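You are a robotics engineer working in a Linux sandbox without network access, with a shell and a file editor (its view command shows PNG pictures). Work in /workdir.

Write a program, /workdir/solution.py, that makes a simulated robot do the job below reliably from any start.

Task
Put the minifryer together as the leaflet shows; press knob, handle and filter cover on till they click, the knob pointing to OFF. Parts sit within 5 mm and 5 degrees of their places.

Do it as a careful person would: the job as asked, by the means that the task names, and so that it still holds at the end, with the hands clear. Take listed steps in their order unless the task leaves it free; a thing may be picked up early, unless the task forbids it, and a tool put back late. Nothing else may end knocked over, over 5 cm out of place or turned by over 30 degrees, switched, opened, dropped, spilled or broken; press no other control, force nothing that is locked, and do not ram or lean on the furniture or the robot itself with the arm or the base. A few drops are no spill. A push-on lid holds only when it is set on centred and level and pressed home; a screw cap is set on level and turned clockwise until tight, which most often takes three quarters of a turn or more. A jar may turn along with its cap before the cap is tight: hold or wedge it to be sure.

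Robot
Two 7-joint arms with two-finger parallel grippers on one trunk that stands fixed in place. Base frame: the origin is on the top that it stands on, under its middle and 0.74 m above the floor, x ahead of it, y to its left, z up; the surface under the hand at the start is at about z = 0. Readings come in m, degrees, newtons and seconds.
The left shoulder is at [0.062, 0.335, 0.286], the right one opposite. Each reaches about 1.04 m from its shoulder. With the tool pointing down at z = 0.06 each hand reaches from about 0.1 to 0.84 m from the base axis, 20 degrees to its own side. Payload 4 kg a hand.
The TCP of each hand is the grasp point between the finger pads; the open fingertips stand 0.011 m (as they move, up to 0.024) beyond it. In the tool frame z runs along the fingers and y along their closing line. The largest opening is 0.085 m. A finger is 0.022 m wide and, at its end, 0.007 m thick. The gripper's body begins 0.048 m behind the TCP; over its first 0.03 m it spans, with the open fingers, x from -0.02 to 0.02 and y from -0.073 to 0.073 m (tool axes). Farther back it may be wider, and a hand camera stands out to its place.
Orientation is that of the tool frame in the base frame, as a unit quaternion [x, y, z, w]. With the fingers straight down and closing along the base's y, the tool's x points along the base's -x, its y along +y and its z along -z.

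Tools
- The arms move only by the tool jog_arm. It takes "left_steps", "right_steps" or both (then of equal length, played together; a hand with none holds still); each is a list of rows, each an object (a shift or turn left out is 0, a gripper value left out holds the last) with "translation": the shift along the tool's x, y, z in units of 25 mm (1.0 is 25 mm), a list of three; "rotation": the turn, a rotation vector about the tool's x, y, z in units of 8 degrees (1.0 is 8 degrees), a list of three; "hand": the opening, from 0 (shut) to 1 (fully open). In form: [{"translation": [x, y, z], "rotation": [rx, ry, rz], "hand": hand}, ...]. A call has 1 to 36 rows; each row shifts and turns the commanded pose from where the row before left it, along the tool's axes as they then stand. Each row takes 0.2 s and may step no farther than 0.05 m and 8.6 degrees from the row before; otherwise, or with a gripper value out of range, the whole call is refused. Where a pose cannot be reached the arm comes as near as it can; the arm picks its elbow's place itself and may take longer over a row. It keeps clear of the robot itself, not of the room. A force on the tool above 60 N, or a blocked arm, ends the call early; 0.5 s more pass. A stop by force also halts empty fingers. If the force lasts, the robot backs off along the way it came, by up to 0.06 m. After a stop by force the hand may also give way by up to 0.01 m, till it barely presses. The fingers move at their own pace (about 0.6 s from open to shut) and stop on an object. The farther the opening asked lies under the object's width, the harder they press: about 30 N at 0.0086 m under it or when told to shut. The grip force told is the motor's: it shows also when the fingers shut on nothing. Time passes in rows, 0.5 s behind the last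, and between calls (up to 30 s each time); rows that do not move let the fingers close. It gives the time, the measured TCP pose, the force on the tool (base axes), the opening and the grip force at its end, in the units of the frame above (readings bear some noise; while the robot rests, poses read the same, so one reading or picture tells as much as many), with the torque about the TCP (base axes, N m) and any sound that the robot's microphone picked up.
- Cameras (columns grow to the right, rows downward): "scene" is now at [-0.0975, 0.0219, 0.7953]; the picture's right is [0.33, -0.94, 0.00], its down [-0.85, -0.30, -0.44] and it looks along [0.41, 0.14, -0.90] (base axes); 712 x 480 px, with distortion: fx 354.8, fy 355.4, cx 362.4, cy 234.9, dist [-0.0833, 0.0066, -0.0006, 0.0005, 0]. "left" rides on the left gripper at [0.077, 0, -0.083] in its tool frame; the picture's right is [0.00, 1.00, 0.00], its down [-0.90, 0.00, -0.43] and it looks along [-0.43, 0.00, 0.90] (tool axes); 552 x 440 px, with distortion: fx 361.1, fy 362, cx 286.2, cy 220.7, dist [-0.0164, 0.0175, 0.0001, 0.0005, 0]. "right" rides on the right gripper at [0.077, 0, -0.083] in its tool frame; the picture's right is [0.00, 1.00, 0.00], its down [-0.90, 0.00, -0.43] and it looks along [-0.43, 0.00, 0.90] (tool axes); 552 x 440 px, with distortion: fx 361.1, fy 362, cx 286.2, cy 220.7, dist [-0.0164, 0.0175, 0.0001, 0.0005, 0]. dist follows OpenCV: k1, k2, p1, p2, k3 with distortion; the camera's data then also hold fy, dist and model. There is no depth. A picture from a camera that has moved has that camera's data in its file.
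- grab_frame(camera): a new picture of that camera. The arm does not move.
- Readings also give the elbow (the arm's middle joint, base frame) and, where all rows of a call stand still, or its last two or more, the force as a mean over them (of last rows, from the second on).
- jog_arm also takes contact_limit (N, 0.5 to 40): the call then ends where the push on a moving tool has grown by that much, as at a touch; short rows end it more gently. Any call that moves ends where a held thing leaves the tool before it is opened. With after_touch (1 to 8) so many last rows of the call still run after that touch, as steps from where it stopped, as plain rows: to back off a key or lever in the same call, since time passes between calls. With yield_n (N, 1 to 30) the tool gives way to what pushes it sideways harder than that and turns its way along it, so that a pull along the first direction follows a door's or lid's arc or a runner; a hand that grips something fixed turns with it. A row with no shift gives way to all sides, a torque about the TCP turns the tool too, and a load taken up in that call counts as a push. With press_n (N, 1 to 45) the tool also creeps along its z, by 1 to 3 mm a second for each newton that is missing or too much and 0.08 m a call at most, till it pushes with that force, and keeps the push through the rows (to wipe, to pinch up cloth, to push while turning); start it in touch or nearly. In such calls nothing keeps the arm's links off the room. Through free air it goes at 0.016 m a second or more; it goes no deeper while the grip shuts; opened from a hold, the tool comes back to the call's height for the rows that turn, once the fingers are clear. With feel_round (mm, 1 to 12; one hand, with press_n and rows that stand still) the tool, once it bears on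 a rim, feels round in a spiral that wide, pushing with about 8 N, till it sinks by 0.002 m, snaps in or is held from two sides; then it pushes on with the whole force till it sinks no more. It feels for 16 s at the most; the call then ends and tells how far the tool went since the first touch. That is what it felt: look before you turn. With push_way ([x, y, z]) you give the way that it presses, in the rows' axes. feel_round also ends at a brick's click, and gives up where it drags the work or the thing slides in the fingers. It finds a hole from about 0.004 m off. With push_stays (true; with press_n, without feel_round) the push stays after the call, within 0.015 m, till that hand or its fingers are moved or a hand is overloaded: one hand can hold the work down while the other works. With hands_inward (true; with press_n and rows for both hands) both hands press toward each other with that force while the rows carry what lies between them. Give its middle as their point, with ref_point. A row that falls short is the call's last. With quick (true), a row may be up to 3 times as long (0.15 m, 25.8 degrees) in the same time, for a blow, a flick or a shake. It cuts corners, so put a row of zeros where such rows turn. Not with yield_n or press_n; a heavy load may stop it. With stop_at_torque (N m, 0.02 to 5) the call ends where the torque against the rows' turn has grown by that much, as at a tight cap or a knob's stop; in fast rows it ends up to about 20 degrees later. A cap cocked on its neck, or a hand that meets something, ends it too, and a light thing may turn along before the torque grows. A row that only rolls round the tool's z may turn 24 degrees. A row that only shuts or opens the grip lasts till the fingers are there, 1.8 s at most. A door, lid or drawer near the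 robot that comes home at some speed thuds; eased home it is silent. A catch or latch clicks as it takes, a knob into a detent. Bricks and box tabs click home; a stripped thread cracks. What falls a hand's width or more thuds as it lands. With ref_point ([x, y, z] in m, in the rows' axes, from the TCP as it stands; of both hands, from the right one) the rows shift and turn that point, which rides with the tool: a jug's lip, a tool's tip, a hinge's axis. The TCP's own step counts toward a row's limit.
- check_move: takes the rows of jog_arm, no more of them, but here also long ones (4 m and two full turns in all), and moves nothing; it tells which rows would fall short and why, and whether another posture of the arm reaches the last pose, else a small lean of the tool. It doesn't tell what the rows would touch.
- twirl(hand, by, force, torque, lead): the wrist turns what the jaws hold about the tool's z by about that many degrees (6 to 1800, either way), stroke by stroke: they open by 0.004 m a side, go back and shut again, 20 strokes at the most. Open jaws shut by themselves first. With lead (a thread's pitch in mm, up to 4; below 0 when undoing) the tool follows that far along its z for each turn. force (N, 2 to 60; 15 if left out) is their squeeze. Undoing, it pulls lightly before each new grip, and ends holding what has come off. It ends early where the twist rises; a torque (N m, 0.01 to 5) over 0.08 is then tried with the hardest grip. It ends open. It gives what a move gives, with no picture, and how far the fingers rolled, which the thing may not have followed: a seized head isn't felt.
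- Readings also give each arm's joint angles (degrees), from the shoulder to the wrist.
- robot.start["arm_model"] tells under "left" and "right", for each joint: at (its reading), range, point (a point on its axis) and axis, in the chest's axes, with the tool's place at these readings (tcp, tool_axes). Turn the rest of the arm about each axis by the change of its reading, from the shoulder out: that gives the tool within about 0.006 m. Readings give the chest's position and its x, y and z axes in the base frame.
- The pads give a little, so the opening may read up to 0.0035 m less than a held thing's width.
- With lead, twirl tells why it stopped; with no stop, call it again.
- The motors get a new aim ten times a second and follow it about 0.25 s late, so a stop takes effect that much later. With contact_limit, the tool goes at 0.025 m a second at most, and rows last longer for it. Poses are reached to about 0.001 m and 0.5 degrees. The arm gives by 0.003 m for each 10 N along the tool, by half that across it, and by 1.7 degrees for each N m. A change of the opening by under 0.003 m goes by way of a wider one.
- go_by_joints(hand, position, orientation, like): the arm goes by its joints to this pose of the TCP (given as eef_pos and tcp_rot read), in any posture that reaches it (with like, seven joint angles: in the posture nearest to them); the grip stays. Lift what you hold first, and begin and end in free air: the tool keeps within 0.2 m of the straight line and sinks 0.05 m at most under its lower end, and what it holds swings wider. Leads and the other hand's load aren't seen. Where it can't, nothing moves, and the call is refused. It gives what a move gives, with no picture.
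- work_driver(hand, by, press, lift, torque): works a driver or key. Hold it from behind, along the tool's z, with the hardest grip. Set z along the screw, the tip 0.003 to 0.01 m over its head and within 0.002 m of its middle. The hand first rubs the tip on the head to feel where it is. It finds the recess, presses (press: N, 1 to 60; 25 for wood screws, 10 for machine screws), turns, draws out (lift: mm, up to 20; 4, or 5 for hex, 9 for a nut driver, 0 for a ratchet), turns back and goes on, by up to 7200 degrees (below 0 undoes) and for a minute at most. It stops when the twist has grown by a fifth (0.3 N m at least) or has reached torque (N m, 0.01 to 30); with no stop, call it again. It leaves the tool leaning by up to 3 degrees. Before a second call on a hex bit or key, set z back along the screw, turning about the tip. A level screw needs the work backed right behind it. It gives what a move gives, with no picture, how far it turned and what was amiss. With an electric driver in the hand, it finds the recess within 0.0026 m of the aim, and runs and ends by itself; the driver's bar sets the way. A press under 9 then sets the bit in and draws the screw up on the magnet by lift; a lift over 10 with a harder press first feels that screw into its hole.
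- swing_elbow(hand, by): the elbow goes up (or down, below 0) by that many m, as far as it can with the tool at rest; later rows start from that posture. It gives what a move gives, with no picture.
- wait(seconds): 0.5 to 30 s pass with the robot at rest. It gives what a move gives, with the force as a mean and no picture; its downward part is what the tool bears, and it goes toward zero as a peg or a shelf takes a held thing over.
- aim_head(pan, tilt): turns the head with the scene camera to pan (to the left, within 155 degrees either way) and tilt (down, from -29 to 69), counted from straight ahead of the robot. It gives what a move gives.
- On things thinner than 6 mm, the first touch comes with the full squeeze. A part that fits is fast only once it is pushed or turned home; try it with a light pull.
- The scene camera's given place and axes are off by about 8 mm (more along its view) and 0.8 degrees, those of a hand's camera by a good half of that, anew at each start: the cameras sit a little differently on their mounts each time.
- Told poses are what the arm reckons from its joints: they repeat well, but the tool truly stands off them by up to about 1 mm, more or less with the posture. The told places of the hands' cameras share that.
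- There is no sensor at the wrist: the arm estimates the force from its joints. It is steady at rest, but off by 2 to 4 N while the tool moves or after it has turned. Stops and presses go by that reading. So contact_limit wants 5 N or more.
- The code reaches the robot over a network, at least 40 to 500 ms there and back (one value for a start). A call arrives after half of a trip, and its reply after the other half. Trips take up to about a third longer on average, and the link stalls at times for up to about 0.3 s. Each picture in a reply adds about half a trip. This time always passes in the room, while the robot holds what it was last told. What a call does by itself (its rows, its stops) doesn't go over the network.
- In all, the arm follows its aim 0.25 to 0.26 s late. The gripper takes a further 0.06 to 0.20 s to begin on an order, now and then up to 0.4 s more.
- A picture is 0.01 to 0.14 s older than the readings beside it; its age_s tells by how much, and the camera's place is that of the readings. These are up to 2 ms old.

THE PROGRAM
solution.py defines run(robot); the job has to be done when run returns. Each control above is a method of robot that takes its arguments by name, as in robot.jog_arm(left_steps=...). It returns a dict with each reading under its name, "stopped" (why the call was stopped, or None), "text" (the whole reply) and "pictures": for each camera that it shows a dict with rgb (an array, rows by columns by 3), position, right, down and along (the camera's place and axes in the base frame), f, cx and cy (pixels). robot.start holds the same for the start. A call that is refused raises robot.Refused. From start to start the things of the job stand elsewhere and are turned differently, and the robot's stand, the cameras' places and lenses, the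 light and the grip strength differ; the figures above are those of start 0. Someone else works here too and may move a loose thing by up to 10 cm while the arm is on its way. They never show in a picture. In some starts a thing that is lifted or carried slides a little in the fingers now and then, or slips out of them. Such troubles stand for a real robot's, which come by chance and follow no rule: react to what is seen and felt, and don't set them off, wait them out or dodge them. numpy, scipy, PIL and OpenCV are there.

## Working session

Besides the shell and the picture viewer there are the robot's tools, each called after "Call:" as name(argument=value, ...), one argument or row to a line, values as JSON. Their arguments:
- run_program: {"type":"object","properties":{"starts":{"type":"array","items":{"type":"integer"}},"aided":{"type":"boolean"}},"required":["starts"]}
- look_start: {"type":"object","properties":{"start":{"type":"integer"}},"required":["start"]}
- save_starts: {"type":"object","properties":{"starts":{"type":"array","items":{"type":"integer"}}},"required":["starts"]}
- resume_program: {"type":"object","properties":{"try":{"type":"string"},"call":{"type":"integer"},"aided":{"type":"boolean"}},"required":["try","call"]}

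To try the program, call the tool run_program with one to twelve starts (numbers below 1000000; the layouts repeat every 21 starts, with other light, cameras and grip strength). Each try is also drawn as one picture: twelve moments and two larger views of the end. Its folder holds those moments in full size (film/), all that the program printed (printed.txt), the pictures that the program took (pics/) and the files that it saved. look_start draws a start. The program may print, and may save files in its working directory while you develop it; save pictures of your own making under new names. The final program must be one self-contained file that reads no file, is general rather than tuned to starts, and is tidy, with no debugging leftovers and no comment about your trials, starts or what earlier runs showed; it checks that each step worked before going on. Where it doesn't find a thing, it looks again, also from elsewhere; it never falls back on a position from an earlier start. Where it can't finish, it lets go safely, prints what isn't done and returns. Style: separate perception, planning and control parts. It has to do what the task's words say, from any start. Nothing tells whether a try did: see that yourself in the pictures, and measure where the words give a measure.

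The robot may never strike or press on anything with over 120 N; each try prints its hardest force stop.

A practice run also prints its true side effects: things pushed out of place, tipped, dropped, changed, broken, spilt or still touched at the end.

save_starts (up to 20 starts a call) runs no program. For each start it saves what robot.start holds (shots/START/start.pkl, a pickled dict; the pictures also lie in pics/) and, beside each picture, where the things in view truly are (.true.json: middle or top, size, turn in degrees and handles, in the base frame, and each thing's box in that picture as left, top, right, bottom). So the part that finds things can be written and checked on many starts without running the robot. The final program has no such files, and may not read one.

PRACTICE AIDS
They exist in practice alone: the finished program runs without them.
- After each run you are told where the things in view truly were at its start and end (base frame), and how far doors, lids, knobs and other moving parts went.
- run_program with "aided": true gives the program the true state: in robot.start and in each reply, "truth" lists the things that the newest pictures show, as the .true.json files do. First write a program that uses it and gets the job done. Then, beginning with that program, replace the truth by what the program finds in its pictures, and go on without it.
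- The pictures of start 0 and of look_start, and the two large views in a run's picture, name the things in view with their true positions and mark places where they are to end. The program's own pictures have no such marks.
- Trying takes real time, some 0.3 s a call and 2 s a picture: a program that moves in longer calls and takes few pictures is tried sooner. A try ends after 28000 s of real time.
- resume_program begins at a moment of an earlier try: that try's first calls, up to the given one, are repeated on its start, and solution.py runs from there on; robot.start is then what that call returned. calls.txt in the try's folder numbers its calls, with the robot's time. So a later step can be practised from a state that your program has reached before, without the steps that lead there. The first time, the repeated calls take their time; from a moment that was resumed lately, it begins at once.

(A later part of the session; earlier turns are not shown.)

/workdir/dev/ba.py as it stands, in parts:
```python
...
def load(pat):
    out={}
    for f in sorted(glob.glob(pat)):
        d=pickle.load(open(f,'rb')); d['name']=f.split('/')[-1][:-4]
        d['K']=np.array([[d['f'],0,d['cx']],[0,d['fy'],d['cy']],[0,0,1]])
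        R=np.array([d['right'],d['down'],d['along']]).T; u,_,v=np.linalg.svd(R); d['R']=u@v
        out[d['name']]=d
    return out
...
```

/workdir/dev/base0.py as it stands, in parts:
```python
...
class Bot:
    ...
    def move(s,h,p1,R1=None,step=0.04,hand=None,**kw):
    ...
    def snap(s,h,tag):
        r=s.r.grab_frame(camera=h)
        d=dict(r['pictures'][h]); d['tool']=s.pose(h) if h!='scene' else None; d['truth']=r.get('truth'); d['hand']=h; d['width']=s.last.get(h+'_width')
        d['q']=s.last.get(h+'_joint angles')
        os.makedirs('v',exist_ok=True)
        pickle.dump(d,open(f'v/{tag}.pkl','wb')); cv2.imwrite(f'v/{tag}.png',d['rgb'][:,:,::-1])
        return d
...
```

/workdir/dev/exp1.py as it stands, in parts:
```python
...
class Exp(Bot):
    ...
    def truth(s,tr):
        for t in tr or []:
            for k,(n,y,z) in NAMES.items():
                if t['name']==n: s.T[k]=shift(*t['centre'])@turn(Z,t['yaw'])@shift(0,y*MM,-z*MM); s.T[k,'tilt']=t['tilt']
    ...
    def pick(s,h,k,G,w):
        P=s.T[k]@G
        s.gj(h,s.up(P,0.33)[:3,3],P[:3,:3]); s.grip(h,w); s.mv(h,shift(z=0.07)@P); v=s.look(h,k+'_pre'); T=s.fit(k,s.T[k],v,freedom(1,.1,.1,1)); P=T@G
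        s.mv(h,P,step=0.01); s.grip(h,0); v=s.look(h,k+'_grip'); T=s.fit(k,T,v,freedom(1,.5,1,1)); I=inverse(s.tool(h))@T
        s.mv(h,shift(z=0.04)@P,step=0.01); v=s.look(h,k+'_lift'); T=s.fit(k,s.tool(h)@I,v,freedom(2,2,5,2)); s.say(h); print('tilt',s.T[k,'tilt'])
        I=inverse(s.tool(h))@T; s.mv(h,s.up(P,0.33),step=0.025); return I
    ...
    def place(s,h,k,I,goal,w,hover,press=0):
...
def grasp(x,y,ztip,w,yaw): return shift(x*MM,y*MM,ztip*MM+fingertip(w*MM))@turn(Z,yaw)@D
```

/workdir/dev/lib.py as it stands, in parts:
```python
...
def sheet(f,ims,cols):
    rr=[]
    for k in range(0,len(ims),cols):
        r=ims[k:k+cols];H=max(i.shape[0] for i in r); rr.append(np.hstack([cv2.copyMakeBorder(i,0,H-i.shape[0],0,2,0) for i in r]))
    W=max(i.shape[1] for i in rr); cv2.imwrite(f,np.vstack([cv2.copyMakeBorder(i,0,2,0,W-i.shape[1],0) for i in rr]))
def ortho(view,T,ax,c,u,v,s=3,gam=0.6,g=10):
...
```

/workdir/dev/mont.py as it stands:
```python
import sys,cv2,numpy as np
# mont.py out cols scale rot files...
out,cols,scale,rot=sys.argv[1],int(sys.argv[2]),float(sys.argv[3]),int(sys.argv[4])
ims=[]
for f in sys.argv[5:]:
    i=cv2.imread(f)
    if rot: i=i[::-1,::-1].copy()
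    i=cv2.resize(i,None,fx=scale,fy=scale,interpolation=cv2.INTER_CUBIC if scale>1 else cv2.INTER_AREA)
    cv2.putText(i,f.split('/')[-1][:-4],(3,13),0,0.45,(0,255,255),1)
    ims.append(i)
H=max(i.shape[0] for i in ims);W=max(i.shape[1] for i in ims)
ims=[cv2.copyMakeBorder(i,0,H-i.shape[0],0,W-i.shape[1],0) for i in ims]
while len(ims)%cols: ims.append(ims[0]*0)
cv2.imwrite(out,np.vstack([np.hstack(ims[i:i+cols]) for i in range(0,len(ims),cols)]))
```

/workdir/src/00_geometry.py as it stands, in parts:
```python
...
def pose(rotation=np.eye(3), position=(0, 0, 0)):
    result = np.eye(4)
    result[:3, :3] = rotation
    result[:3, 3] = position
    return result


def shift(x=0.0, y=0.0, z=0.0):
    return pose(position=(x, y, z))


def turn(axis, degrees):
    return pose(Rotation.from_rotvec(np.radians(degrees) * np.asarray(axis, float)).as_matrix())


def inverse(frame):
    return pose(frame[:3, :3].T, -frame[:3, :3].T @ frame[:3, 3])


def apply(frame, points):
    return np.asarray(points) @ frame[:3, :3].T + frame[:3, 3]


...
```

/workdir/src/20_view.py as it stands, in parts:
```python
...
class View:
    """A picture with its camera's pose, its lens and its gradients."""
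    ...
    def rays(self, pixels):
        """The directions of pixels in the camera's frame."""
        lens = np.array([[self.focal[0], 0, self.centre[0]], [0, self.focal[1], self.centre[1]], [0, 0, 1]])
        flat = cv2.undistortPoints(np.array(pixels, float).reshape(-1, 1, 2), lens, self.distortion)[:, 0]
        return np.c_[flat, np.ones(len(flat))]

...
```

```bash
cd /workdir && ls runs/003_start4 runs/003_start4/* runs/004_start7/v runs/005_start7/v runs/007_start7 runs/007_start7/v pics | tr '\n' ' ' | sed 's/[a-z_0-9-]*\.pkl //g'; cat runs/007_start7/calls.txt | cut -c1-150
```

```text
runs/003_start4/calls.txt runs/003_start4/film.png runs/003_start4/printed.txt runs/003_start4/solution.py  pics:  runs/003_start4: calls.txt film film.png pics printed.txt solution.py  runs/003_start4/film: 00_0s.png 01_0s.png 02_6s.png 03_6s.png 04_12s.png 05_12s.png 06_17s.png 07_17s.png 08_25s.png 09_25s.png 10_25s.png 11_25s.png  runs/003_start4/pics: 000_left.json 000_left.png 000_right.json 000_right.png 000_scene.json 000_scene.png 003_left.json 003_left.png 006_left.json 006_left.png 008_left.json 008_left.png 010_left.json 010_left.png 012_left.json 012_left.png 015_left.json 015_left.png 017_left.json 017_left.png 019_left.json 019_left.png 021_left.json 021_left.png 024_left.json 024_left.png 026_left.json 026_left.png 028_left.json 028_left.png 031_left.json 031_left.png  runs/004_start7/v: basket_000.png basket_060.png basket_120.png basket_180.png basket_240.png basket_300.png basket_top.png filter_000.png filter_060.png filter_120.png filter_180.png filter_240.png filter_300.png filter_top.png head_000.png head_060.png head_120.png head_180.png head_240.png head_300.png head_top.png housing_000.png housing_060.png housing_120.png housing_180.png housing_240.png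 housing_300.png housing_top.png lid_000.png lid_060.png lid_120.png lid_180.png lid_240.png lid_300.png lid_top.png pan_000.png pan_060.png pan_120.png pan_180.png pan_240.png pan_300.png pan_top.png  runs/005_start7/v: cover_120.png cover_180.png cover_240.png cover_300.png cover_top.png grip_000.png grip_015.png grip_043.png grip_060.png grip_085.png grip_100.png gripside_000.png gripside_100.png handle_120.png handle_180.png handle_230.png handle_top.png held_cover_a.png held_cover_b.png held_cover_c.png held_cover_d.png held_head_a.png held_head_b.png held_knob_a.png held_knob_b.png held_knob_c.png held_knob_d.png held_lid_a.png held_lid_b.png held_lid_c.png held_lid_d.png in_cover_0.png in_cover_1.png in_head_0.png in_head_1.png in_knob_0.png in_knob_1.png in_lid_0.png in_lid_1.png knob_000.png knob_060.png knob_300.png knob_top.png own_000.png own_015.png own_043.png own_060.png own_085.png own_100.png  runs/007_start7: calls.txt film film.png pics printed.txt solution.py v  runs/007_start7/v: 01_pan_pre.png 02_pan_grip.png 03_pan_lift.png 04_hover.png 05_in.png 06_in.png 07_in.png 08_in.png 09_head_pre.png 10_head_grip.png 11_head_lift.png 12_head_hover.png 13_head_touch.png 14_head_done.png 15_head_far.png 1 1.9 s jog_arm
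2 7.1 s go_by_joints
3 8.8 s jog_arm
4 10.3 s jog_arm
5 11.5 s wait
6 11.7 s grab_frame
7 14.2 s jog_arm
8 16.0 s jog_arm
9 17.2 s wait
10 17.4 s grab_frame
11 19.3 s jog_arm
12 20.5 s wait
13 20.7 s grab_frame
14 23.2 s jog_arm
15 27.0 s go_by_joints
16 28.3 s jog_arm
17 29.6 s wait
18 29.8 s grab_frame
19 33.7 s jog_arm
20 34.9 s wait
21 35.1 s grab_frame
22 36.8 s jog_arm
23 38.0 s wait
24 38.2 s grab_frame
25 40.1 s jog_arm
26 41.4 s wait
27 41.6 s grab_frame
28 43.5 s jog_arm
29 45.2 s jog_arm
30 46.4 s wait
31 46.6 s grab_frame
32 49.1 s jog_arm
33 52.4 s go_by_joints
34 54.1 s jog_arm
35 55.5 s jog_arm
36 56.7 s wait
37 56.9 s grab_frame
38 59.2 s jog_arm
39 60.9 s jog_arm
40 62.1 s wait
41 62.4 s grab_frame
42 64.3 s jog_arm
43 65.6 s wait
44 65.8 s grab_frame
45 67.9 s jog_arm
46 74.1 s go_by_joints
47 75.4 s jog_arm
48 76.6 s wait
49 76.8 s grab_frame
50 78.0 s jog_arm
51 80.8 s jog_arm
52 82.0 s wait
53 82.2 s grab_frame
54 84.1 s jog_arm
55 86.4 s jog_arm
56 87.7 s wait
57 87.9 s grab_frame
58 89.0 s jog_arm
59 90.2 s wait
60 90.4 s grab_frame
```

View /workdir/start0/pics/000_scene.png

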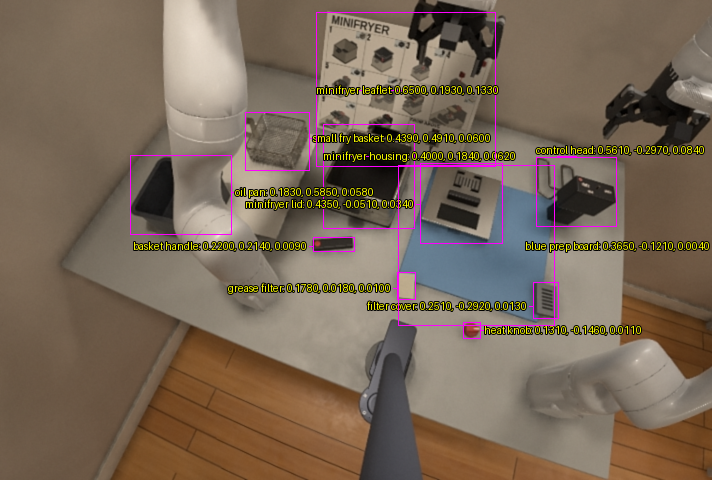

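```bash
cd /workdir && python dev/mont.py /tmp/a.png 4 0.6 1 runs/003_start4/pics/0[0-3][1-9]_left.png runs/003_start4/pics/010_left.png && python dev/mont.py /tmp/b.png 4 0.7 1 runs/007_start7/v/{01,03,04,08,09,11,12,15}*.png runs/004_start7/v/{basket_120,basket_top,lid_120,housing_060}.png
```

```text
(no output)
```

View /tmp/a.png

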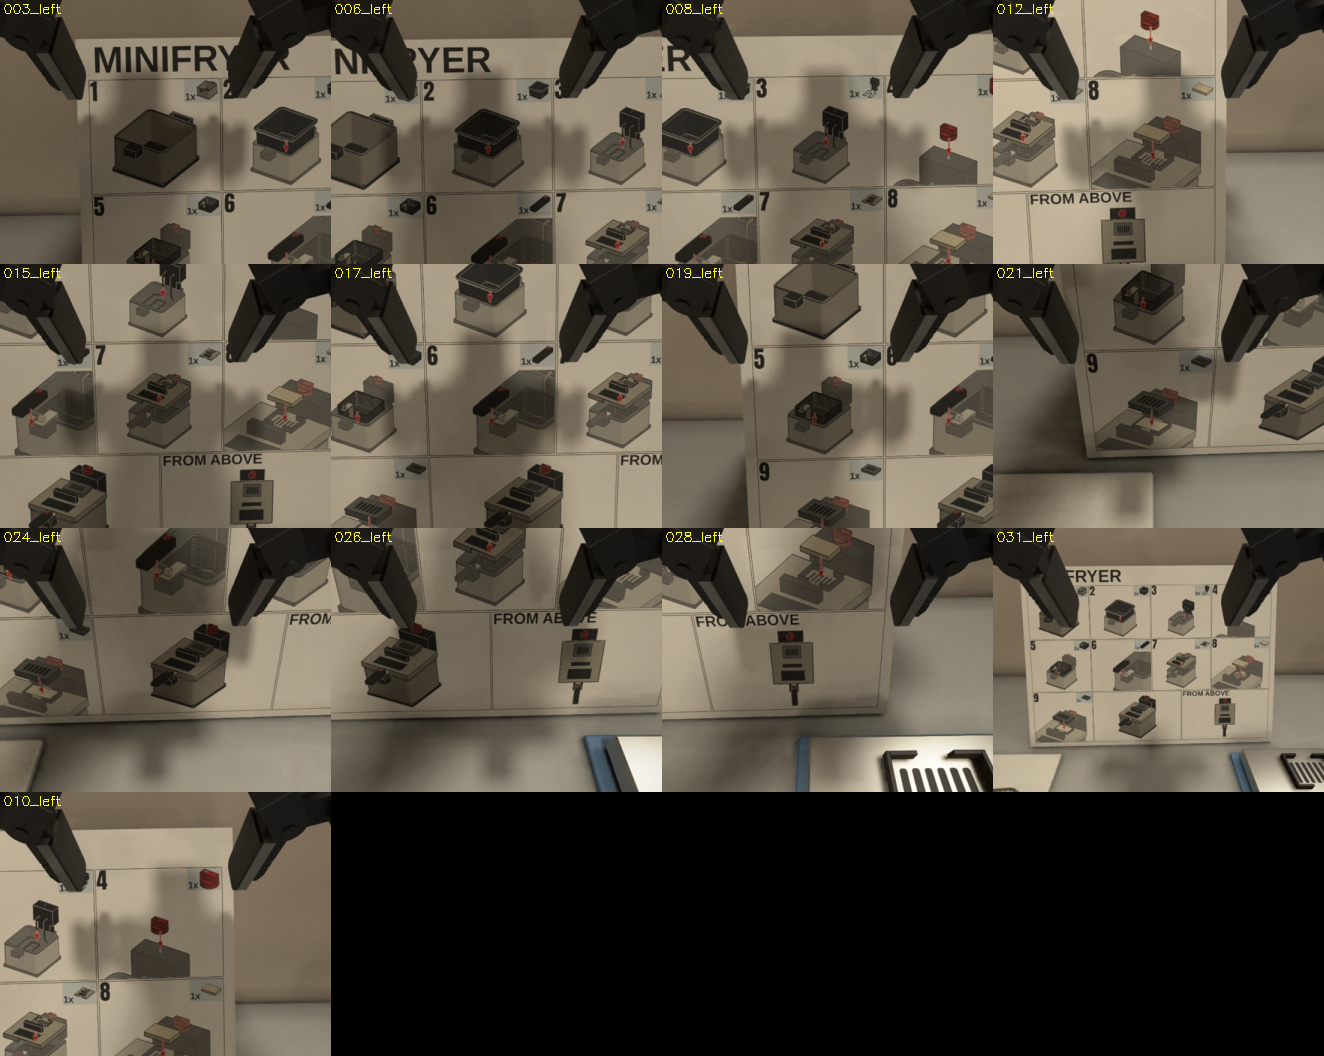

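View /tmp/b.png

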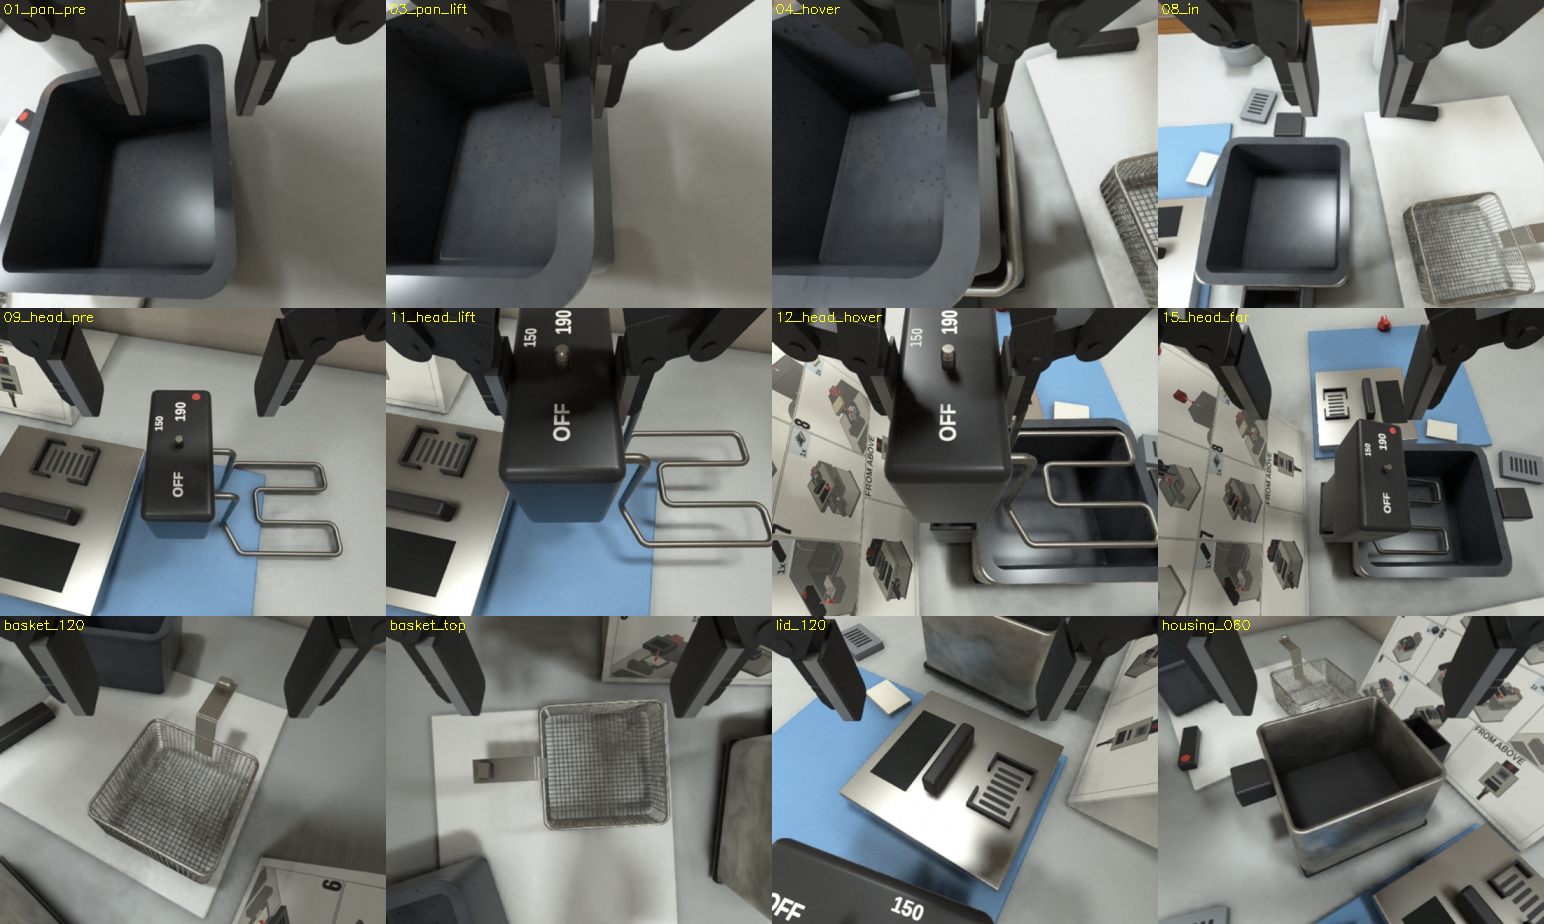

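```bash
cd /workdir && cat > /tmp/lf.py <<'E'
import sys; sys.path.insert(0,'/workdir/dev')
from lib import *
import json
out=[]
for n in ('012','015','026','028'):
    j=json.load(open(f'runs/003_start4/pics/{n}_left.json')); 
    if n=='012': print(j)
    j['rgb']=cv2.imread(f'runs/003_start4/pics/{n}_left.png')[:,:,::-1]
    out.append(j)
print(json.load(open('shots/4/pics/000_scene.true.json')) if os.path.exists('shots/4/pics/000_scene.true.json') else os.listdir('shots/4/pics'))
E
python /tmp/lf.py
```

```text
{'position': [0.4899, -0.0241, 0.2155], 'right': [0.0084, 1.0, -0.0042], 'down': [0.5624, -0.0013, 0.8268], 'along': [0.8268, -0.0093, -0.5624], 'f': 361.1, 'cx': 286.2, 'cy': 220.7, 'fy': 362.0, 'dist': [-0.0164, 0.0175, 0.0001, 0.0005, 0], 'model': 'radial', 'age_s': 0.02}
{'time_s': 0.0, 'things': [{'name': 'minifryer housing', 'centre': [0.195, 0.13, 0.062], 'size': [0.172, 0.265, 0.124], 'yaw': 86.0, 'tilt': 0, 'foot_top_z': [0.0, 0.124], 'box': [295, 150, 401, 286]}, {'name': 'oil pan', 'centre': [0.2, 0.507, 0.058], 'size': [0.168, 0.178, 0.1], 'yaw': 97.0, 'tilt': 0, 'foot_top_z': [0.008, 0.108], 'box': [137, 127, 238, 198]}, {'name': 'control head', 'centre': [0.461, -0.311, 0.085], 'size': [0.117, 0.199, 0.156], 'yaw': -78.0, 'tilt': 0, 'foot_top_z': [0.007, 0.163], 'box': [529, 105, 603, 216]}, {'name': 'small fry basket', 'centre': [0.384, 0.371, 0.06], 'size': [0.13, 0.187, 0.104], 'yaw': -177.0, 'tilt': 0, 'foot_top_z': [0.008, 0.112], 'box': [234, 97, 322, 163]}, {'name': 'minifryer lid', 'centre': [0.435, -0.101, 0.034], 'size': [0.168, 0.178, 0.052], 'yaw': -90.0, 'tilt': 0, 'foot_top_z': [0.008, 0.06], 'box': [427, 123, 511, 204]}, {'name': 'grease filter', 'centre': [0.191, -0.218, 0.011], 'size': [0.057, 0.037, 0.009], 'yaw': 98.0, 'tilt':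 18, 'foot_top_z': [0.0, 0.023], 'box': [487, 260, 515, 280]}, {'name': 'heat knob', 'centre': [0.266, -0.245, 0.019], 'size': [0.032, 0.032, 0.022], 'yaw': 160.0, 'tilt': 0, 'foot_top_z': [0.008, 0.03], 'box': [510, 233, 525, 249]}, {'name': 'basket handle', 'centre': [0.394, 0.141, 0.009], 'size': [0.026, 0.097, 0.018], 'yaw': 178.0, 'tilt': 0, 'foot_top_z': [0.0, 0.018], 'box': [349, 144, 389, 165]}, {'name': 'filter cover', 'centre': [0.232, -0.071, 0.015], 'size': [0.072, 0.052, 0.013], 'yaw': -36.0, 'tilt': 0, 'foot_top_z': [0.008, 0.021], 'box': [420, 217, 460, 253]}, {'name': 'blue prep board', 'centre': [0.365, -0.171, 0.004], 'size': [0.33, 0.34, 0.008], 'yaw': -90.0, 'tilt': 0, 'foot_top_z': [0.0, 0.008], 'box': [408, 124, 564, 283]}, {'name': 'minifryer leaflet', 'centre': [0.648, 0.125, 0.133], 'size': [0.42, 0.193, 0.265], 'yaw': -89.0, 'tilt': 0, 'foot_top_z': [0.0, 0.265], 'box': [316, -38, 515, 128]}]}
```

```bash
cd /workdir && cat > /tmp/lf.py <<'E'
import sys; sys.path.insert(0,'/workdir/dev')
from lib import *
import json
ims=[]
for n,c in (('012',(212,430)),('026',(420,215)),('028',(215,220))):
    j=json.load(open(f'runs/003_start4/pics/{n}_left.json')); 
    j['rgb']=cv2.imread(f'runs/003_start4/pics/{n}_left.png')[:,:,::-1]
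    v=View(j)
    a=35
    T=shift(0.648,0.125,0.133)@turn(Z,-89)@turn(X,90-a)@shift(z=0.003)
    r=v.pose[:3,:3]@v.rays([(551-c[0],439-c[1])])[0]; e=apply(inverse(T),v.pose[:3,3]); r=T[:3,:3].T@r; p=(e-r*e[2]/r[2])*1000
    print(p)
    ims.append(ortho(v,T,2,0,(p[0]-30,p[0]+30),(p[1]-45,p[1]+45),s=9,g=100,gam=.5))
sheet('/tmp/a.png',ims,3)
E
python /tmp/lf.py
```

```text
[ 123.81911893 -124.08700803    0.        ]
[ 125.87777725 -108.19560527    0.        ]
[ 124.15087532 -110.34891253    0.        ]
```

View /tmp/a.png

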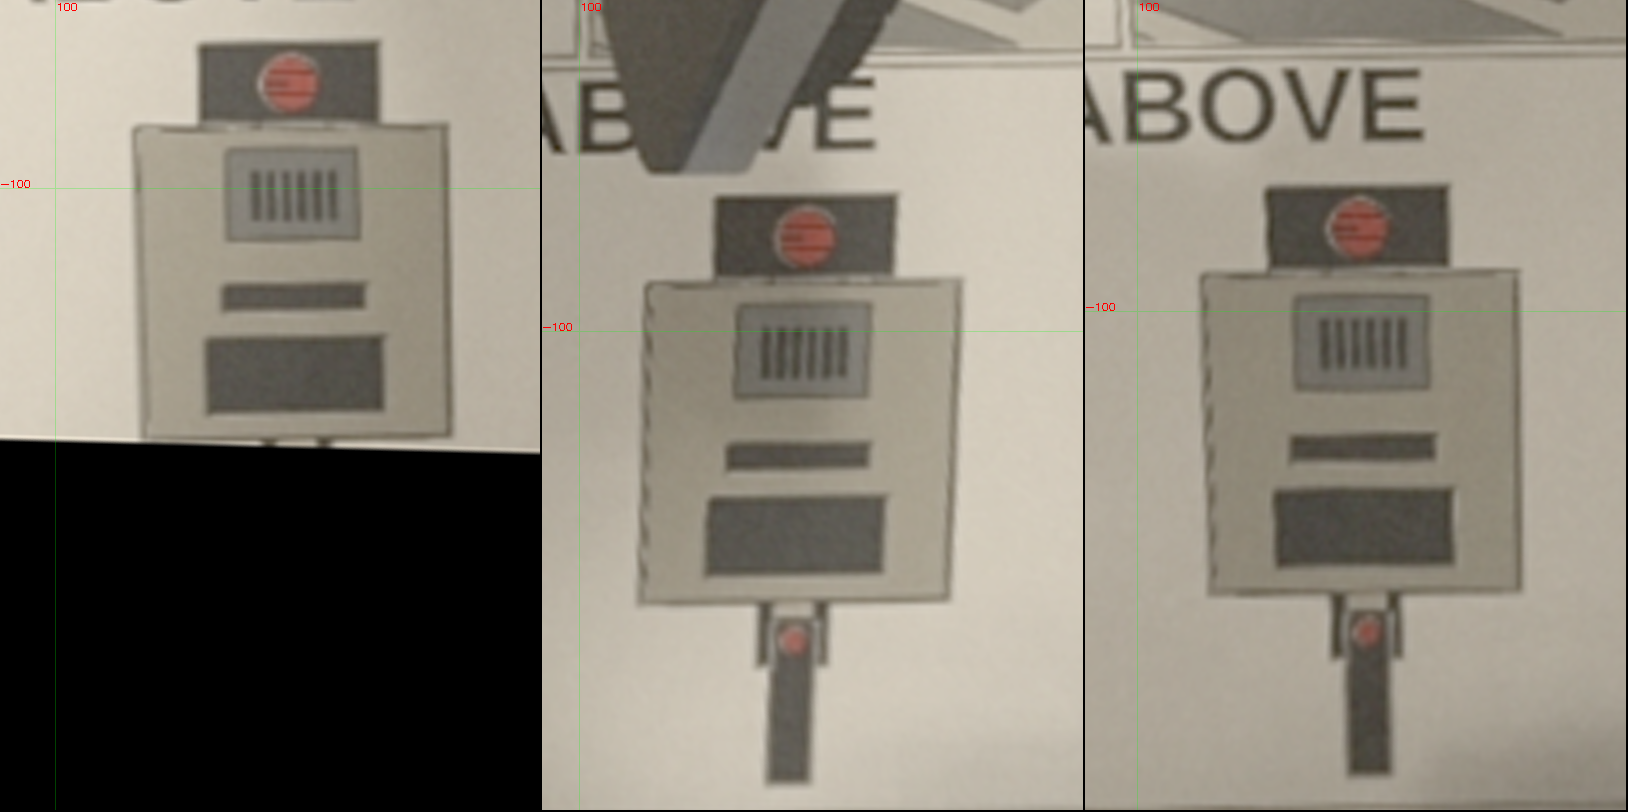

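```bash
cd /workdir && cp src/11_parts.py dev/parts_fitted1.py && cp dev/parts_nominal.py src/11_parts.py && python - <<'E'
import json
for t in json.load(open('/workdir/shots/7/pics/000_scene.true.json'))['things']: print(t['name'],t['centre'],t['yaw'],t['tilt'],t['size'])
E
cat > solution.py <<'E'
import sys; sys.path.insert(0,'/workdir/dev')
from exp1 import *
import json
def run(robot):
    b=Exp(robot); b.truth(json.load(open('/workdir/shots/7/pics/000_scene.true.json'))['things']); b.truth(robot.grab_frame(camera='scene')['truth']); H=b.T['housing']
    I=b.pick('right','head',grasp(0,0,115,46,0),0.9)
    T=b.place('right','head',I,b.T['housing']@shift(0,.1125,.027),0.8,0.11)
    I=b.pick('right','knob',grasp(0,0,11,12,0),0.5)
    T=b.place('right','knob',I,T@shift(0,0,.146),0.5,0.025,20)
E
```

```text
minifryer housing [0.392, 0.118, 0.062] -95.0 0 [0.172, 0.265, 0.124]
oil pan [0.239, 0.54, 0.058] 109.0 0 [0.168, 0.178, 0.1]
control head [0.489, -0.317, 0.085] 12.0 0 [0.117, 0.199, 0.156]
small fry basket [0.447, 0.386, 0.06] -176.0 0 [0.13, 0.187, 0.104]
minifryer lid [0.435, -0.101, 0.034] -90.0 0 [0.168, 0.178, 0.052]
grease filter [0.29, -0.041, 0.013] 164.0 0 [0.057, 0.037, 0.009]
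heat knob [0.355, -0.331, 0.019] 97.0 0 [0.032, 0.032, 0.022]
basket handle [0.202, 0.34, 0.017] 168.0 0 [0.026, 0.097, 0.018]
filter cover [0.159, 0.043, 0.007] 163.0 0 [0.072, 0.052, 0.013]
minifryer leaflet [0.65, 0.145, 0.133] -90.0 0 [0.42, 0.193, 0.265]
blue prep board [0.365, -0.171, 0.004] -90.0 0 [0.33, 0.34, 0.008]
white prep board [0.35, 0.41, 0.004] -86.0 0 [0.3, 0.34, 0.008]
```

Call:
resume_program(
  try="007_start7",
  call=32,
  aided=true,
)

```text
start 7: the program ran to its end; ended at 146 s after 60 calls; force stops 0; side effects: none; picture: runs/008_start7/film.png
truly, at the start (base frame, m): minifryer housing middle [0.392, 0.118, 0.062], turned -95.0 degrees; oil pan middle [0.239, 0.54, 0.058], turned 109.0 degrees; control head middle [0.489, -0.317, 0.085], turned 12.0 degrees; small fry basket middle [0.447, 0.386, 0.06], turned -176.0 degrees; minifryer lid middle [0.435, -0.101, 0.034], turned -90.0 degrees; grease filter middle [0.29, -0.041, 0.013], turned 164.0 degrees; heat knob middle [0.355, -0.331, 0.019], turned 97.0 degrees; basket handle middle [0.202, 0.34, 0.017], turned 168.0 degrees; filter cover middle [0.159, 0.043, 0.007], turned 163.0 degrees; minifryer leaflet middle [0.65, 0.145, 0.133], turned -90.0 degrees; blue prep board middle [0.365, -0.171, 0.004], turned -90.0 degrees; white prep board middle [0.35, 0.41, 0.004], turned -86.0 degrees
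truly, at the end (base frame, m): minifryer housing middle [0.392, 0.118, 0.062], turned -95.0 degrees; oil pan middle [0.388, 0.119, 0.071], turned 85.0 degrees; control head middle [0.425, 0.114, 0.105], turned -95.0 degrees; small fry basket middle [0.447, 0.386, 0.06], turned -176.0 degrees; minifryer lid middle [0.435, -0.101, 0.034], turned -90.0 degrees; grease filter middle [0.29, -0.041, 0.013], turned 164.0 degrees; heat knob middle [0.5, 0.108, 0.187], turned -96.0 degrees; basket handle middle [0.202, 0.34, 0.017], turned 168.0 degrees; filter cover middle [0.159, 0.043, 0.007], turned 163.0 degrees; minifryer leaflet middle [0.65, 0.145, 0.133], turned -90.0 degrees; white prep board middle [0.35, 0.41, 0.004], turned -86.0 degrees
7.7, 'right_eef_pos': [0.4999, 0.1073, 0.1655], 'right_wrist_force': [-0.4, 0.9, -1.2], 'right_mean force': [0.21, 0.8, -1.34], 'right_torque': [-0.13, -0.01, -0.25], 'right_width': 0.0689, 'right_finger_force': 0.0}
REL head housing [  1.1 114.2  28. ] 0.0 1
fit head 0.58 510 [-1.7  0.3  0.8] [ 0.7  0.5 -0.1]
grip 0.5 0.0428 0.1 [-1.0, 0.3, 0.3] [0.06, 0.0, -0.09]
fit knob 0.74 110 [ 0.9 -0.8 -0. ] [ 0.  -0.   0.2]
grip 0 0.012 23.5 [-0.5, 2.1, -0.8] [-0.17, -0.28, 0.09]
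fit knob 0.81 40 [ 0.4 -0.5 -0.2] [-0.1  0.3  0.1]
fit knob 0.82 40 [ 0.4 -0.3 -0.6] [-0.2  0.3  0.1]
    {'stopped': None, 't': 115.0, 'right_eef_pos': [0.3552, -0.3307, 0.0834], 'right_wrist_force': [-1.9, 0.8, -0.8], 'right_mean force': [-1.8, 0.82, -0.87], 'right_torque': [-0.02, -0.36, 0.0], 'right_width': 0.012, 'right_finger_force': 22.7}
tilt 1
fit knob 0.83 41 [-1.2  0.1  0.3] [-0.4 -0.3  0.5]
STOP stopped in row 7 (right hand): the force on the tool changed by as much as was asked; the commanded pose now lies on the row's line, as far along as the tool got
right move [0.499  0.1072 0.2046] err [0.7 0.  5.6]
    {'stopped': "stopped in row 7 (right hand): the force on the tool changed by as much as was asked; the commanded pose now lies on the row's line, as far along as the tool got", 't': 131.8, 'right_eef_pos': [0.4997, 0.1072, 0.2102], 'right_wrist_force': [-0.1, -0.2, 0.2], 'right_torque': [0.2, -0.14, -0.16], 'right_width': 0.012, 'right_finger_force': 22.8, 'heard': 'snap', 'stopped in row 7 (right hand)': "the force on the tool changed by as much as was asked; the commanded pose now lies on the row's line, as far along as the tool got"}
REL knob housing [  0.5 113.  175. ] -1.0 1
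depth -0.0005271852616478001
    {'stopped': None, 't': 135.8, 'right_eef_pos': [0.501, 0.107, 0.2099], 'right_wrist_force': [-2.4, -5.2, 20.2], 'right_mean force': [-1.82, -4.32, 16.61], 'right_torque': [-0.09, 0.23, -0.16], 'right_width': 0.012, 'right_finger_force': 22.6}
REL knob housing [  0.5 114.  175. ] -1.0 0
depth -0.0007250469506745738
grip 0.5 0.0433 0.2 [-0.6, -0.4, 0.7] [0.19, -0.11, -0.13]
    {'stopped': None, 't': 139.5, 'right_eef_pos': [0.5011, 0.1071, 0.2098], 'right_wrist_force': [-0.6, -0.4, 0.7], 'right_mean force': [-0.75, -0.31, 0.92], 'right_torque': [0.19, -0.11, -0.13], 'right_width': 0.0433, 'right_finger_force': 0.2}
right move [0.5011 0.1071 0.2798] err [ -2.    0.7 -14.7]
REL knob housing [  0.5 113.  176. ] -1.0 1
fit knob 0.8 96 [-0.5  0.1 -0.1] [ 0.3 -0.   0.6]
```

```bash
cd /workdir && head -22 runs/008_start7/printed.txt | cut -c1-330; python dev/mont.py /tmp/b.png 4 0.7 1 runs/008_start7/v/{03,04,05,06,08,09,10,11,12,13,14,15}*.png; tail -3 runs/008_start7/calls.txt
```

```text
grip 0.9 0.0773 0.0 [0.3, -0.9, -0.2] [0.1, -0.13, -0.03]
fit head 0.67 506 [ 1.4  0.6 -0.2] [-0.   0.  -0.1]
grip 0 0.046 22.4 [0.6, -0.6, 0.2] [-0.16, 0.01, 0.06]
fit head 0.69 469 [ 0.4 -0.1 -0.2] [-0.  0. -0.]
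fit head 0.72 469 [-0.   0.2 -0. ] [-0.1  0.   0. ]
    {'stopped': None, 't': 66.0, 'right_eef_pos': [0.475, -0.2412, 0.1846], 'right_wrist_force': [0.2, -1.7, -3.4], 'right_mean force': [0.45, -1.52, -3.49], 'right_torque': [0.06, 0.01, 0.02], 'right_width': 0.046, 'right_finger_force': 22.4}
tilt 0
fit head 0.52 467 [-1.3 -0.4  0.2] [0.1 0.2 0. ]
STOP stopped in row 24 (right hand): the force on the tool changed by as much as was asked; the commanded pose now lies on the row's line, as far along as the tool got
right move [0.4997 0.1083 0.1574] err [ 1.6 -0.3  7.8]
    {'stopped': "stopped in row 24 (right hand): the force on the tool changed by as much as was asked; the commanded pose now lies on the row's line, as far along as the tool got", 't': 84.4, 'right_eef_pos': [0.5013, 0.108, 0.1652], 'right_wrist_force': [2.5, 1.4, -3.1], 'right_torque': [-0.05, -0.31, -0.2], 'right_width': 0.0
REL head housing [  1.1 114.2  29. ] 0.0 0
depth 0.0018397733996339226
grip 0.8 0.0689 0.0 [-0.4, 0.9, -1.2] [-0.13, -0.01, -0.25]
    {'stopped': None, 't': 87.7, 'right_eef_pos': [0.4999, 0.1073, 0.1655], 'right_wrist_force': [-0.4, 0.9, -1.2], 'right_mean force': [0.21, 0.8, -1.34], 'right_torque': [-0.13, -0.01, -0.25], 'right_width': 0.0689, 'right_finger_force': 0.0}
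REL head housing [  1.1 114.2  28. ] 0.0 1
fit head 0.58 510 [-1.7  0.3  0.8] [ 0.7  0.5 -0.1]
grip 0.5 0.0428 0.1 [-1.0, 0.3, 0.3] [0.06, 0.0, -0.09]
fit knob 0.74 110 [ 0.9 -0.8 -0. ] [ 0.  -0.   0.2]
grip 0 0.012 23.5 [-0.5, 2.1, -0.8] [-0.17, -0.28, 0.09]
fit knob 0.81 40 [ 0.4 -0.5 -0.2] [-0.1  0.3  0.1]
fit knob 0.82 40 [ 0.4 -0.3 -0.6] [-0.2  0.3  0.1]
90 144.6 s jog_arm
91 145.8 s wait
92 146.0 s grab_frame
```

View /tmp/b.png

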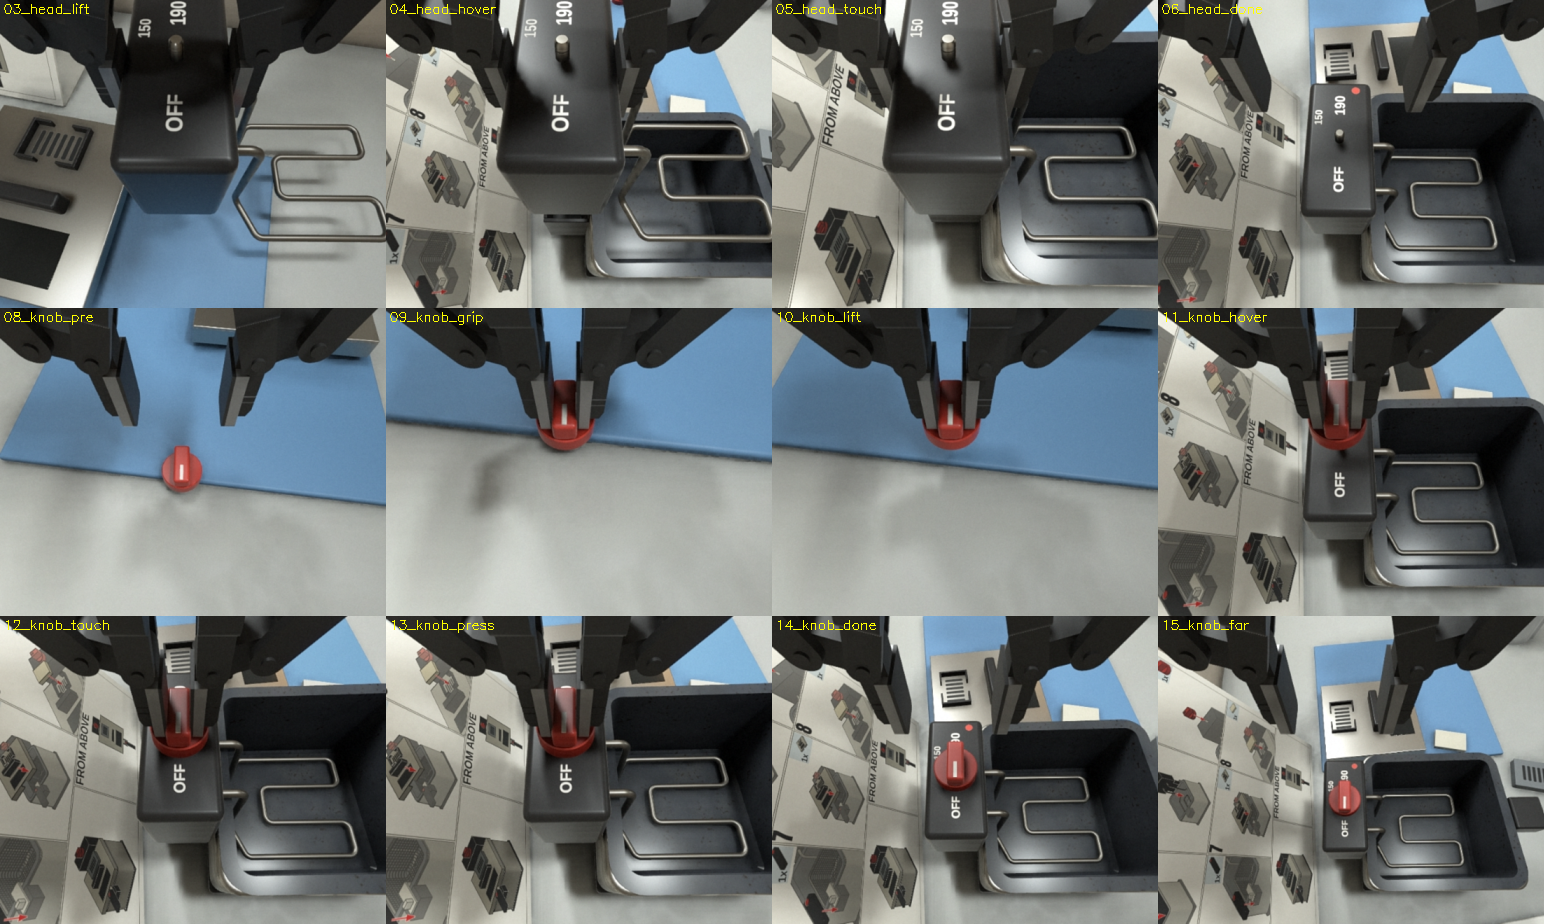

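```bash
cd /workdir && cat > solution.py <<'E'
import sys; sys.path.insert(0,'/workdir/dev')
from exp1 import *
import json
def run(robot):
    b=Exp(robot); b.truth(json.load(open('/workdir/shots/7/pics/000_scene.true.json'))['things']); b.truth(robot.grab_frame(camera='scene')['truth']); H=b.T['housing']
    b.move('right',[0.35,-0.45,0.4])
    I=b.pick('left','basket',grasp(0,-59,70,22,-90),0.6)
    T=b.place('left','basket',I,b.T['housing']@shift(0,-.005,.035),0.5,0.10)
    b.snap('scene','s_basket')
    I=b.pick('left','handle',grasp(0,-3,3,26,-90),0.6)
    T=b.place('left','handle',I,T@shift(0,-.1082,.091),0.5,0.045,20)
    b.move('left',[0.35,0.5,0.4])
    I=b.pick('right','lid',grasp(0,-8,31,16,0),0.5)
    T=b.place('right','lid',I,b.T['housing']@shift(0,0,.114),0.4,0.07)
    b.snap('scene','s_lid')
    I=b.pick('right','filter',grasp(0,0,2,37,0),0.7)
    b.place('right','filter',I,T@shift(0,.052,.026),0.55,0.04)
    I=b.pick('right','cover',grasp(0,0,3,52,0),0.9)
    b.place('right','cover',I,T@shift(0,.052,.026),0.72,0.04,20)
E
```

```text
(no output)
```

Call:
resume_program(
  try="008_start7",
  call=92,
  aided=true,
)

```text
start 7: the program ran to its end; ended at 388 s after 151 calls; force stops 0; side effects: none; picture: runs/009_start7/film.png
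truly, at the start (base frame, m): minifryer housing middle [0.392, 0.118, 0.062], turned -95.0 degrees; oil pan middle [0.239, 0.54, 0.058], turned 109.0 degrees; control head middle [0.489, -0.317, 0.085], turned 12.0 degrees; small fry basket middle [0.447, 0.386, 0.06], turned -176.0 degrees; minifryer lid middle [0.435, -0.101, 0.034], turned -90.0 degrees; grease filter middle [0.29, -0.041, 0.013], turned 164.0 degrees; heat knob middle [0.355, -0.331, 0.019], turned 97.0 degrees; basket handle middle [0.202, 0.34, 0.017], turned 168.0 degrees; filter cover middle [0.159, 0.043, 0.007], turned 163.0 degrees; minifryer leaflet middle [0.65, 0.145, 0.133], turned -90.0 degrees; blue prep board middle [0.365, -0.171, 0.004], turned -90.0 degrees; white prep board middle [0.35, 0.41, 0.004], turned -86.0 degrees
truly, at the end (base frame, m): minifryer housing middle [0.392, 0.118, 0.062], turned -95.0 degrees; oil pan middle [0.387, 0.118, 0.071], turned 85.0 degrees; control head middle [0.427, 0.115, 0.106], turned -95.0 degrees; small fry basket middle [0.349, 0.119, 0.087], turned -95.0 degrees; minifryer lid middle [0.387, 0.118, 0.14], turned -95.0 degrees; grease filter middle [0.439, 0.114, 0.145], turned -95.0 degrees; heat knob middle [0.503, 0.108, 0.186], turned -96.0 degrees; basket handle middle [0.202, 0.34, 0.017], turned 168.0 degrees; filter cover middle [0.439, 0.113, 0.147], turned -95.0 degrees; minifryer leaflet middle [0.65, 0.145, 0.133], turned -90.0 degrees; white prep board middle [0.35, 0.41, 0.004], turned -86.0 degrees; blue prep board middle [0.365, -0.171, 0.004], turned -90.0 degrees
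'right_eef_pos': [0.44, 0.1142, 0.1649], 'right_wrist_force': [-0.5, -0.7, 1.9], 'right_mean force': [-0.36, -0.74, 1.89], 'right_torque': [0.12, -0.13, -0.01], 'right_width': 0.0468, 'right_finger_force': 0.0}
REL filter housing [ -0.2  52.7 140.5] 0.0 0
fit filter 0.83 110 [-0.7 -0.  -0.6] [-0.   0.3 -0.3]
grip 0.9 0.0773 0.0 [0.0, -0.9, 1.4] [0.2, 0.19, -0.07]
fit cover 0.88 219 [ 0.2 -1.6 -0. ] [-0.   0.1 -0.1]
grip 0 0.0525 23.0 [0.5, -1.6, 1.1] [0.33, 0.16, -0.09]
fit cover 0.82 203 [ 0.  -0.9 -0.1] [-0.3  0.4 -0.4]
fit cover 0.82 203 [-0.1  0.2 -0.3] [0.2 0.3 0. ]
    {'stopped': None, 't': 355.9, 'right_eef_pos': [0.159, 0.0447, 0.0637], 'right_wrist_force': [-0.1, -1.1, 0.4], 'right_mean force': [0.05, -1.19, 0.6], 'right_torque': [0.17, -0.05, -0.16], 'right_width': 0.0525, 'right_finger_force': 23.1}
tilt 0
fit cover 0.81 203 [-0.9  0.7  0.2] [ 0.1 -0.   0.1]
STOP stopped in row 8 (right hand): the force on the tool changed by as much as was asked; the commanded pose now lies on the row's line, as far along as the tool got
right move [0.44   0.113  0.1561] err [ 0.3 -0.5 18.1]
    {'stopped': "stopped in row 8 (right hand): the force on the tool changed by as much as was asked; the commanded pose now lies on the row's line, as far along as the tool got", 't': 373.2, 'right_eef_pos': [0.4403, 0.1125, 0.1742], 'right_wrist_force': [0.2, -0.8, 1.4], 'right_torque': [0.22, 0.22, -0.08], 'right_width': 0.0525, 'right_finger_force': 23.2, 'stopped in row 8 (right hand)': "the force on the tool changed by as much as was asked; the commanded pose now lies on the row's line, as far along as the tool got"}
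REL cover housing [  1.8  52.8 150.5] 0.0 0
depth 0.012053130750069668
    {'stopped': None, 't': 377.1, 'right_eef_pos': [0.4392, 0.1137, 0.1639], 'right_wrist_force': [-6.1, -4.7, 20.8], 'right_mean force': [-4.02, -2.75, 13.56], 'right_torque': [-0.18, 0.04, 0.04], 'right_width': 0.0525, 'right_finger_force': 22.9, 'heard': 'snap'}
REL cover housing [  0.9  51.8 140.5] 0.0 0
depth 0.0017536722524386927
grip 0.72 0.0609 0.0 [-3.8, 0.1, 0.0] [-0.19, 0.16, -0.05]
    {'stopped': None, 't': 380.7, 'right_eef_pos': [0.436, 0.1142, 0.1623], 'right_wrist_force': [-3.8, 0.1, 0.0], 'right_mean force': [-3.38, -0.21, 0.32], 'right_torque': [-0.19, 0.16, -0.05], 'right_width': 0.0609, 'right_finger_force': 0.0}
right move [0.436  0.1142 0.2323] err [  4.3  -1.8 -10.2]
REL cover housing [  0.9  51.8 140.5] 0.0 0
fit cover 0.89 223 [-0.5  0.1 -0.5] [0.1 0.4 0.1]
```

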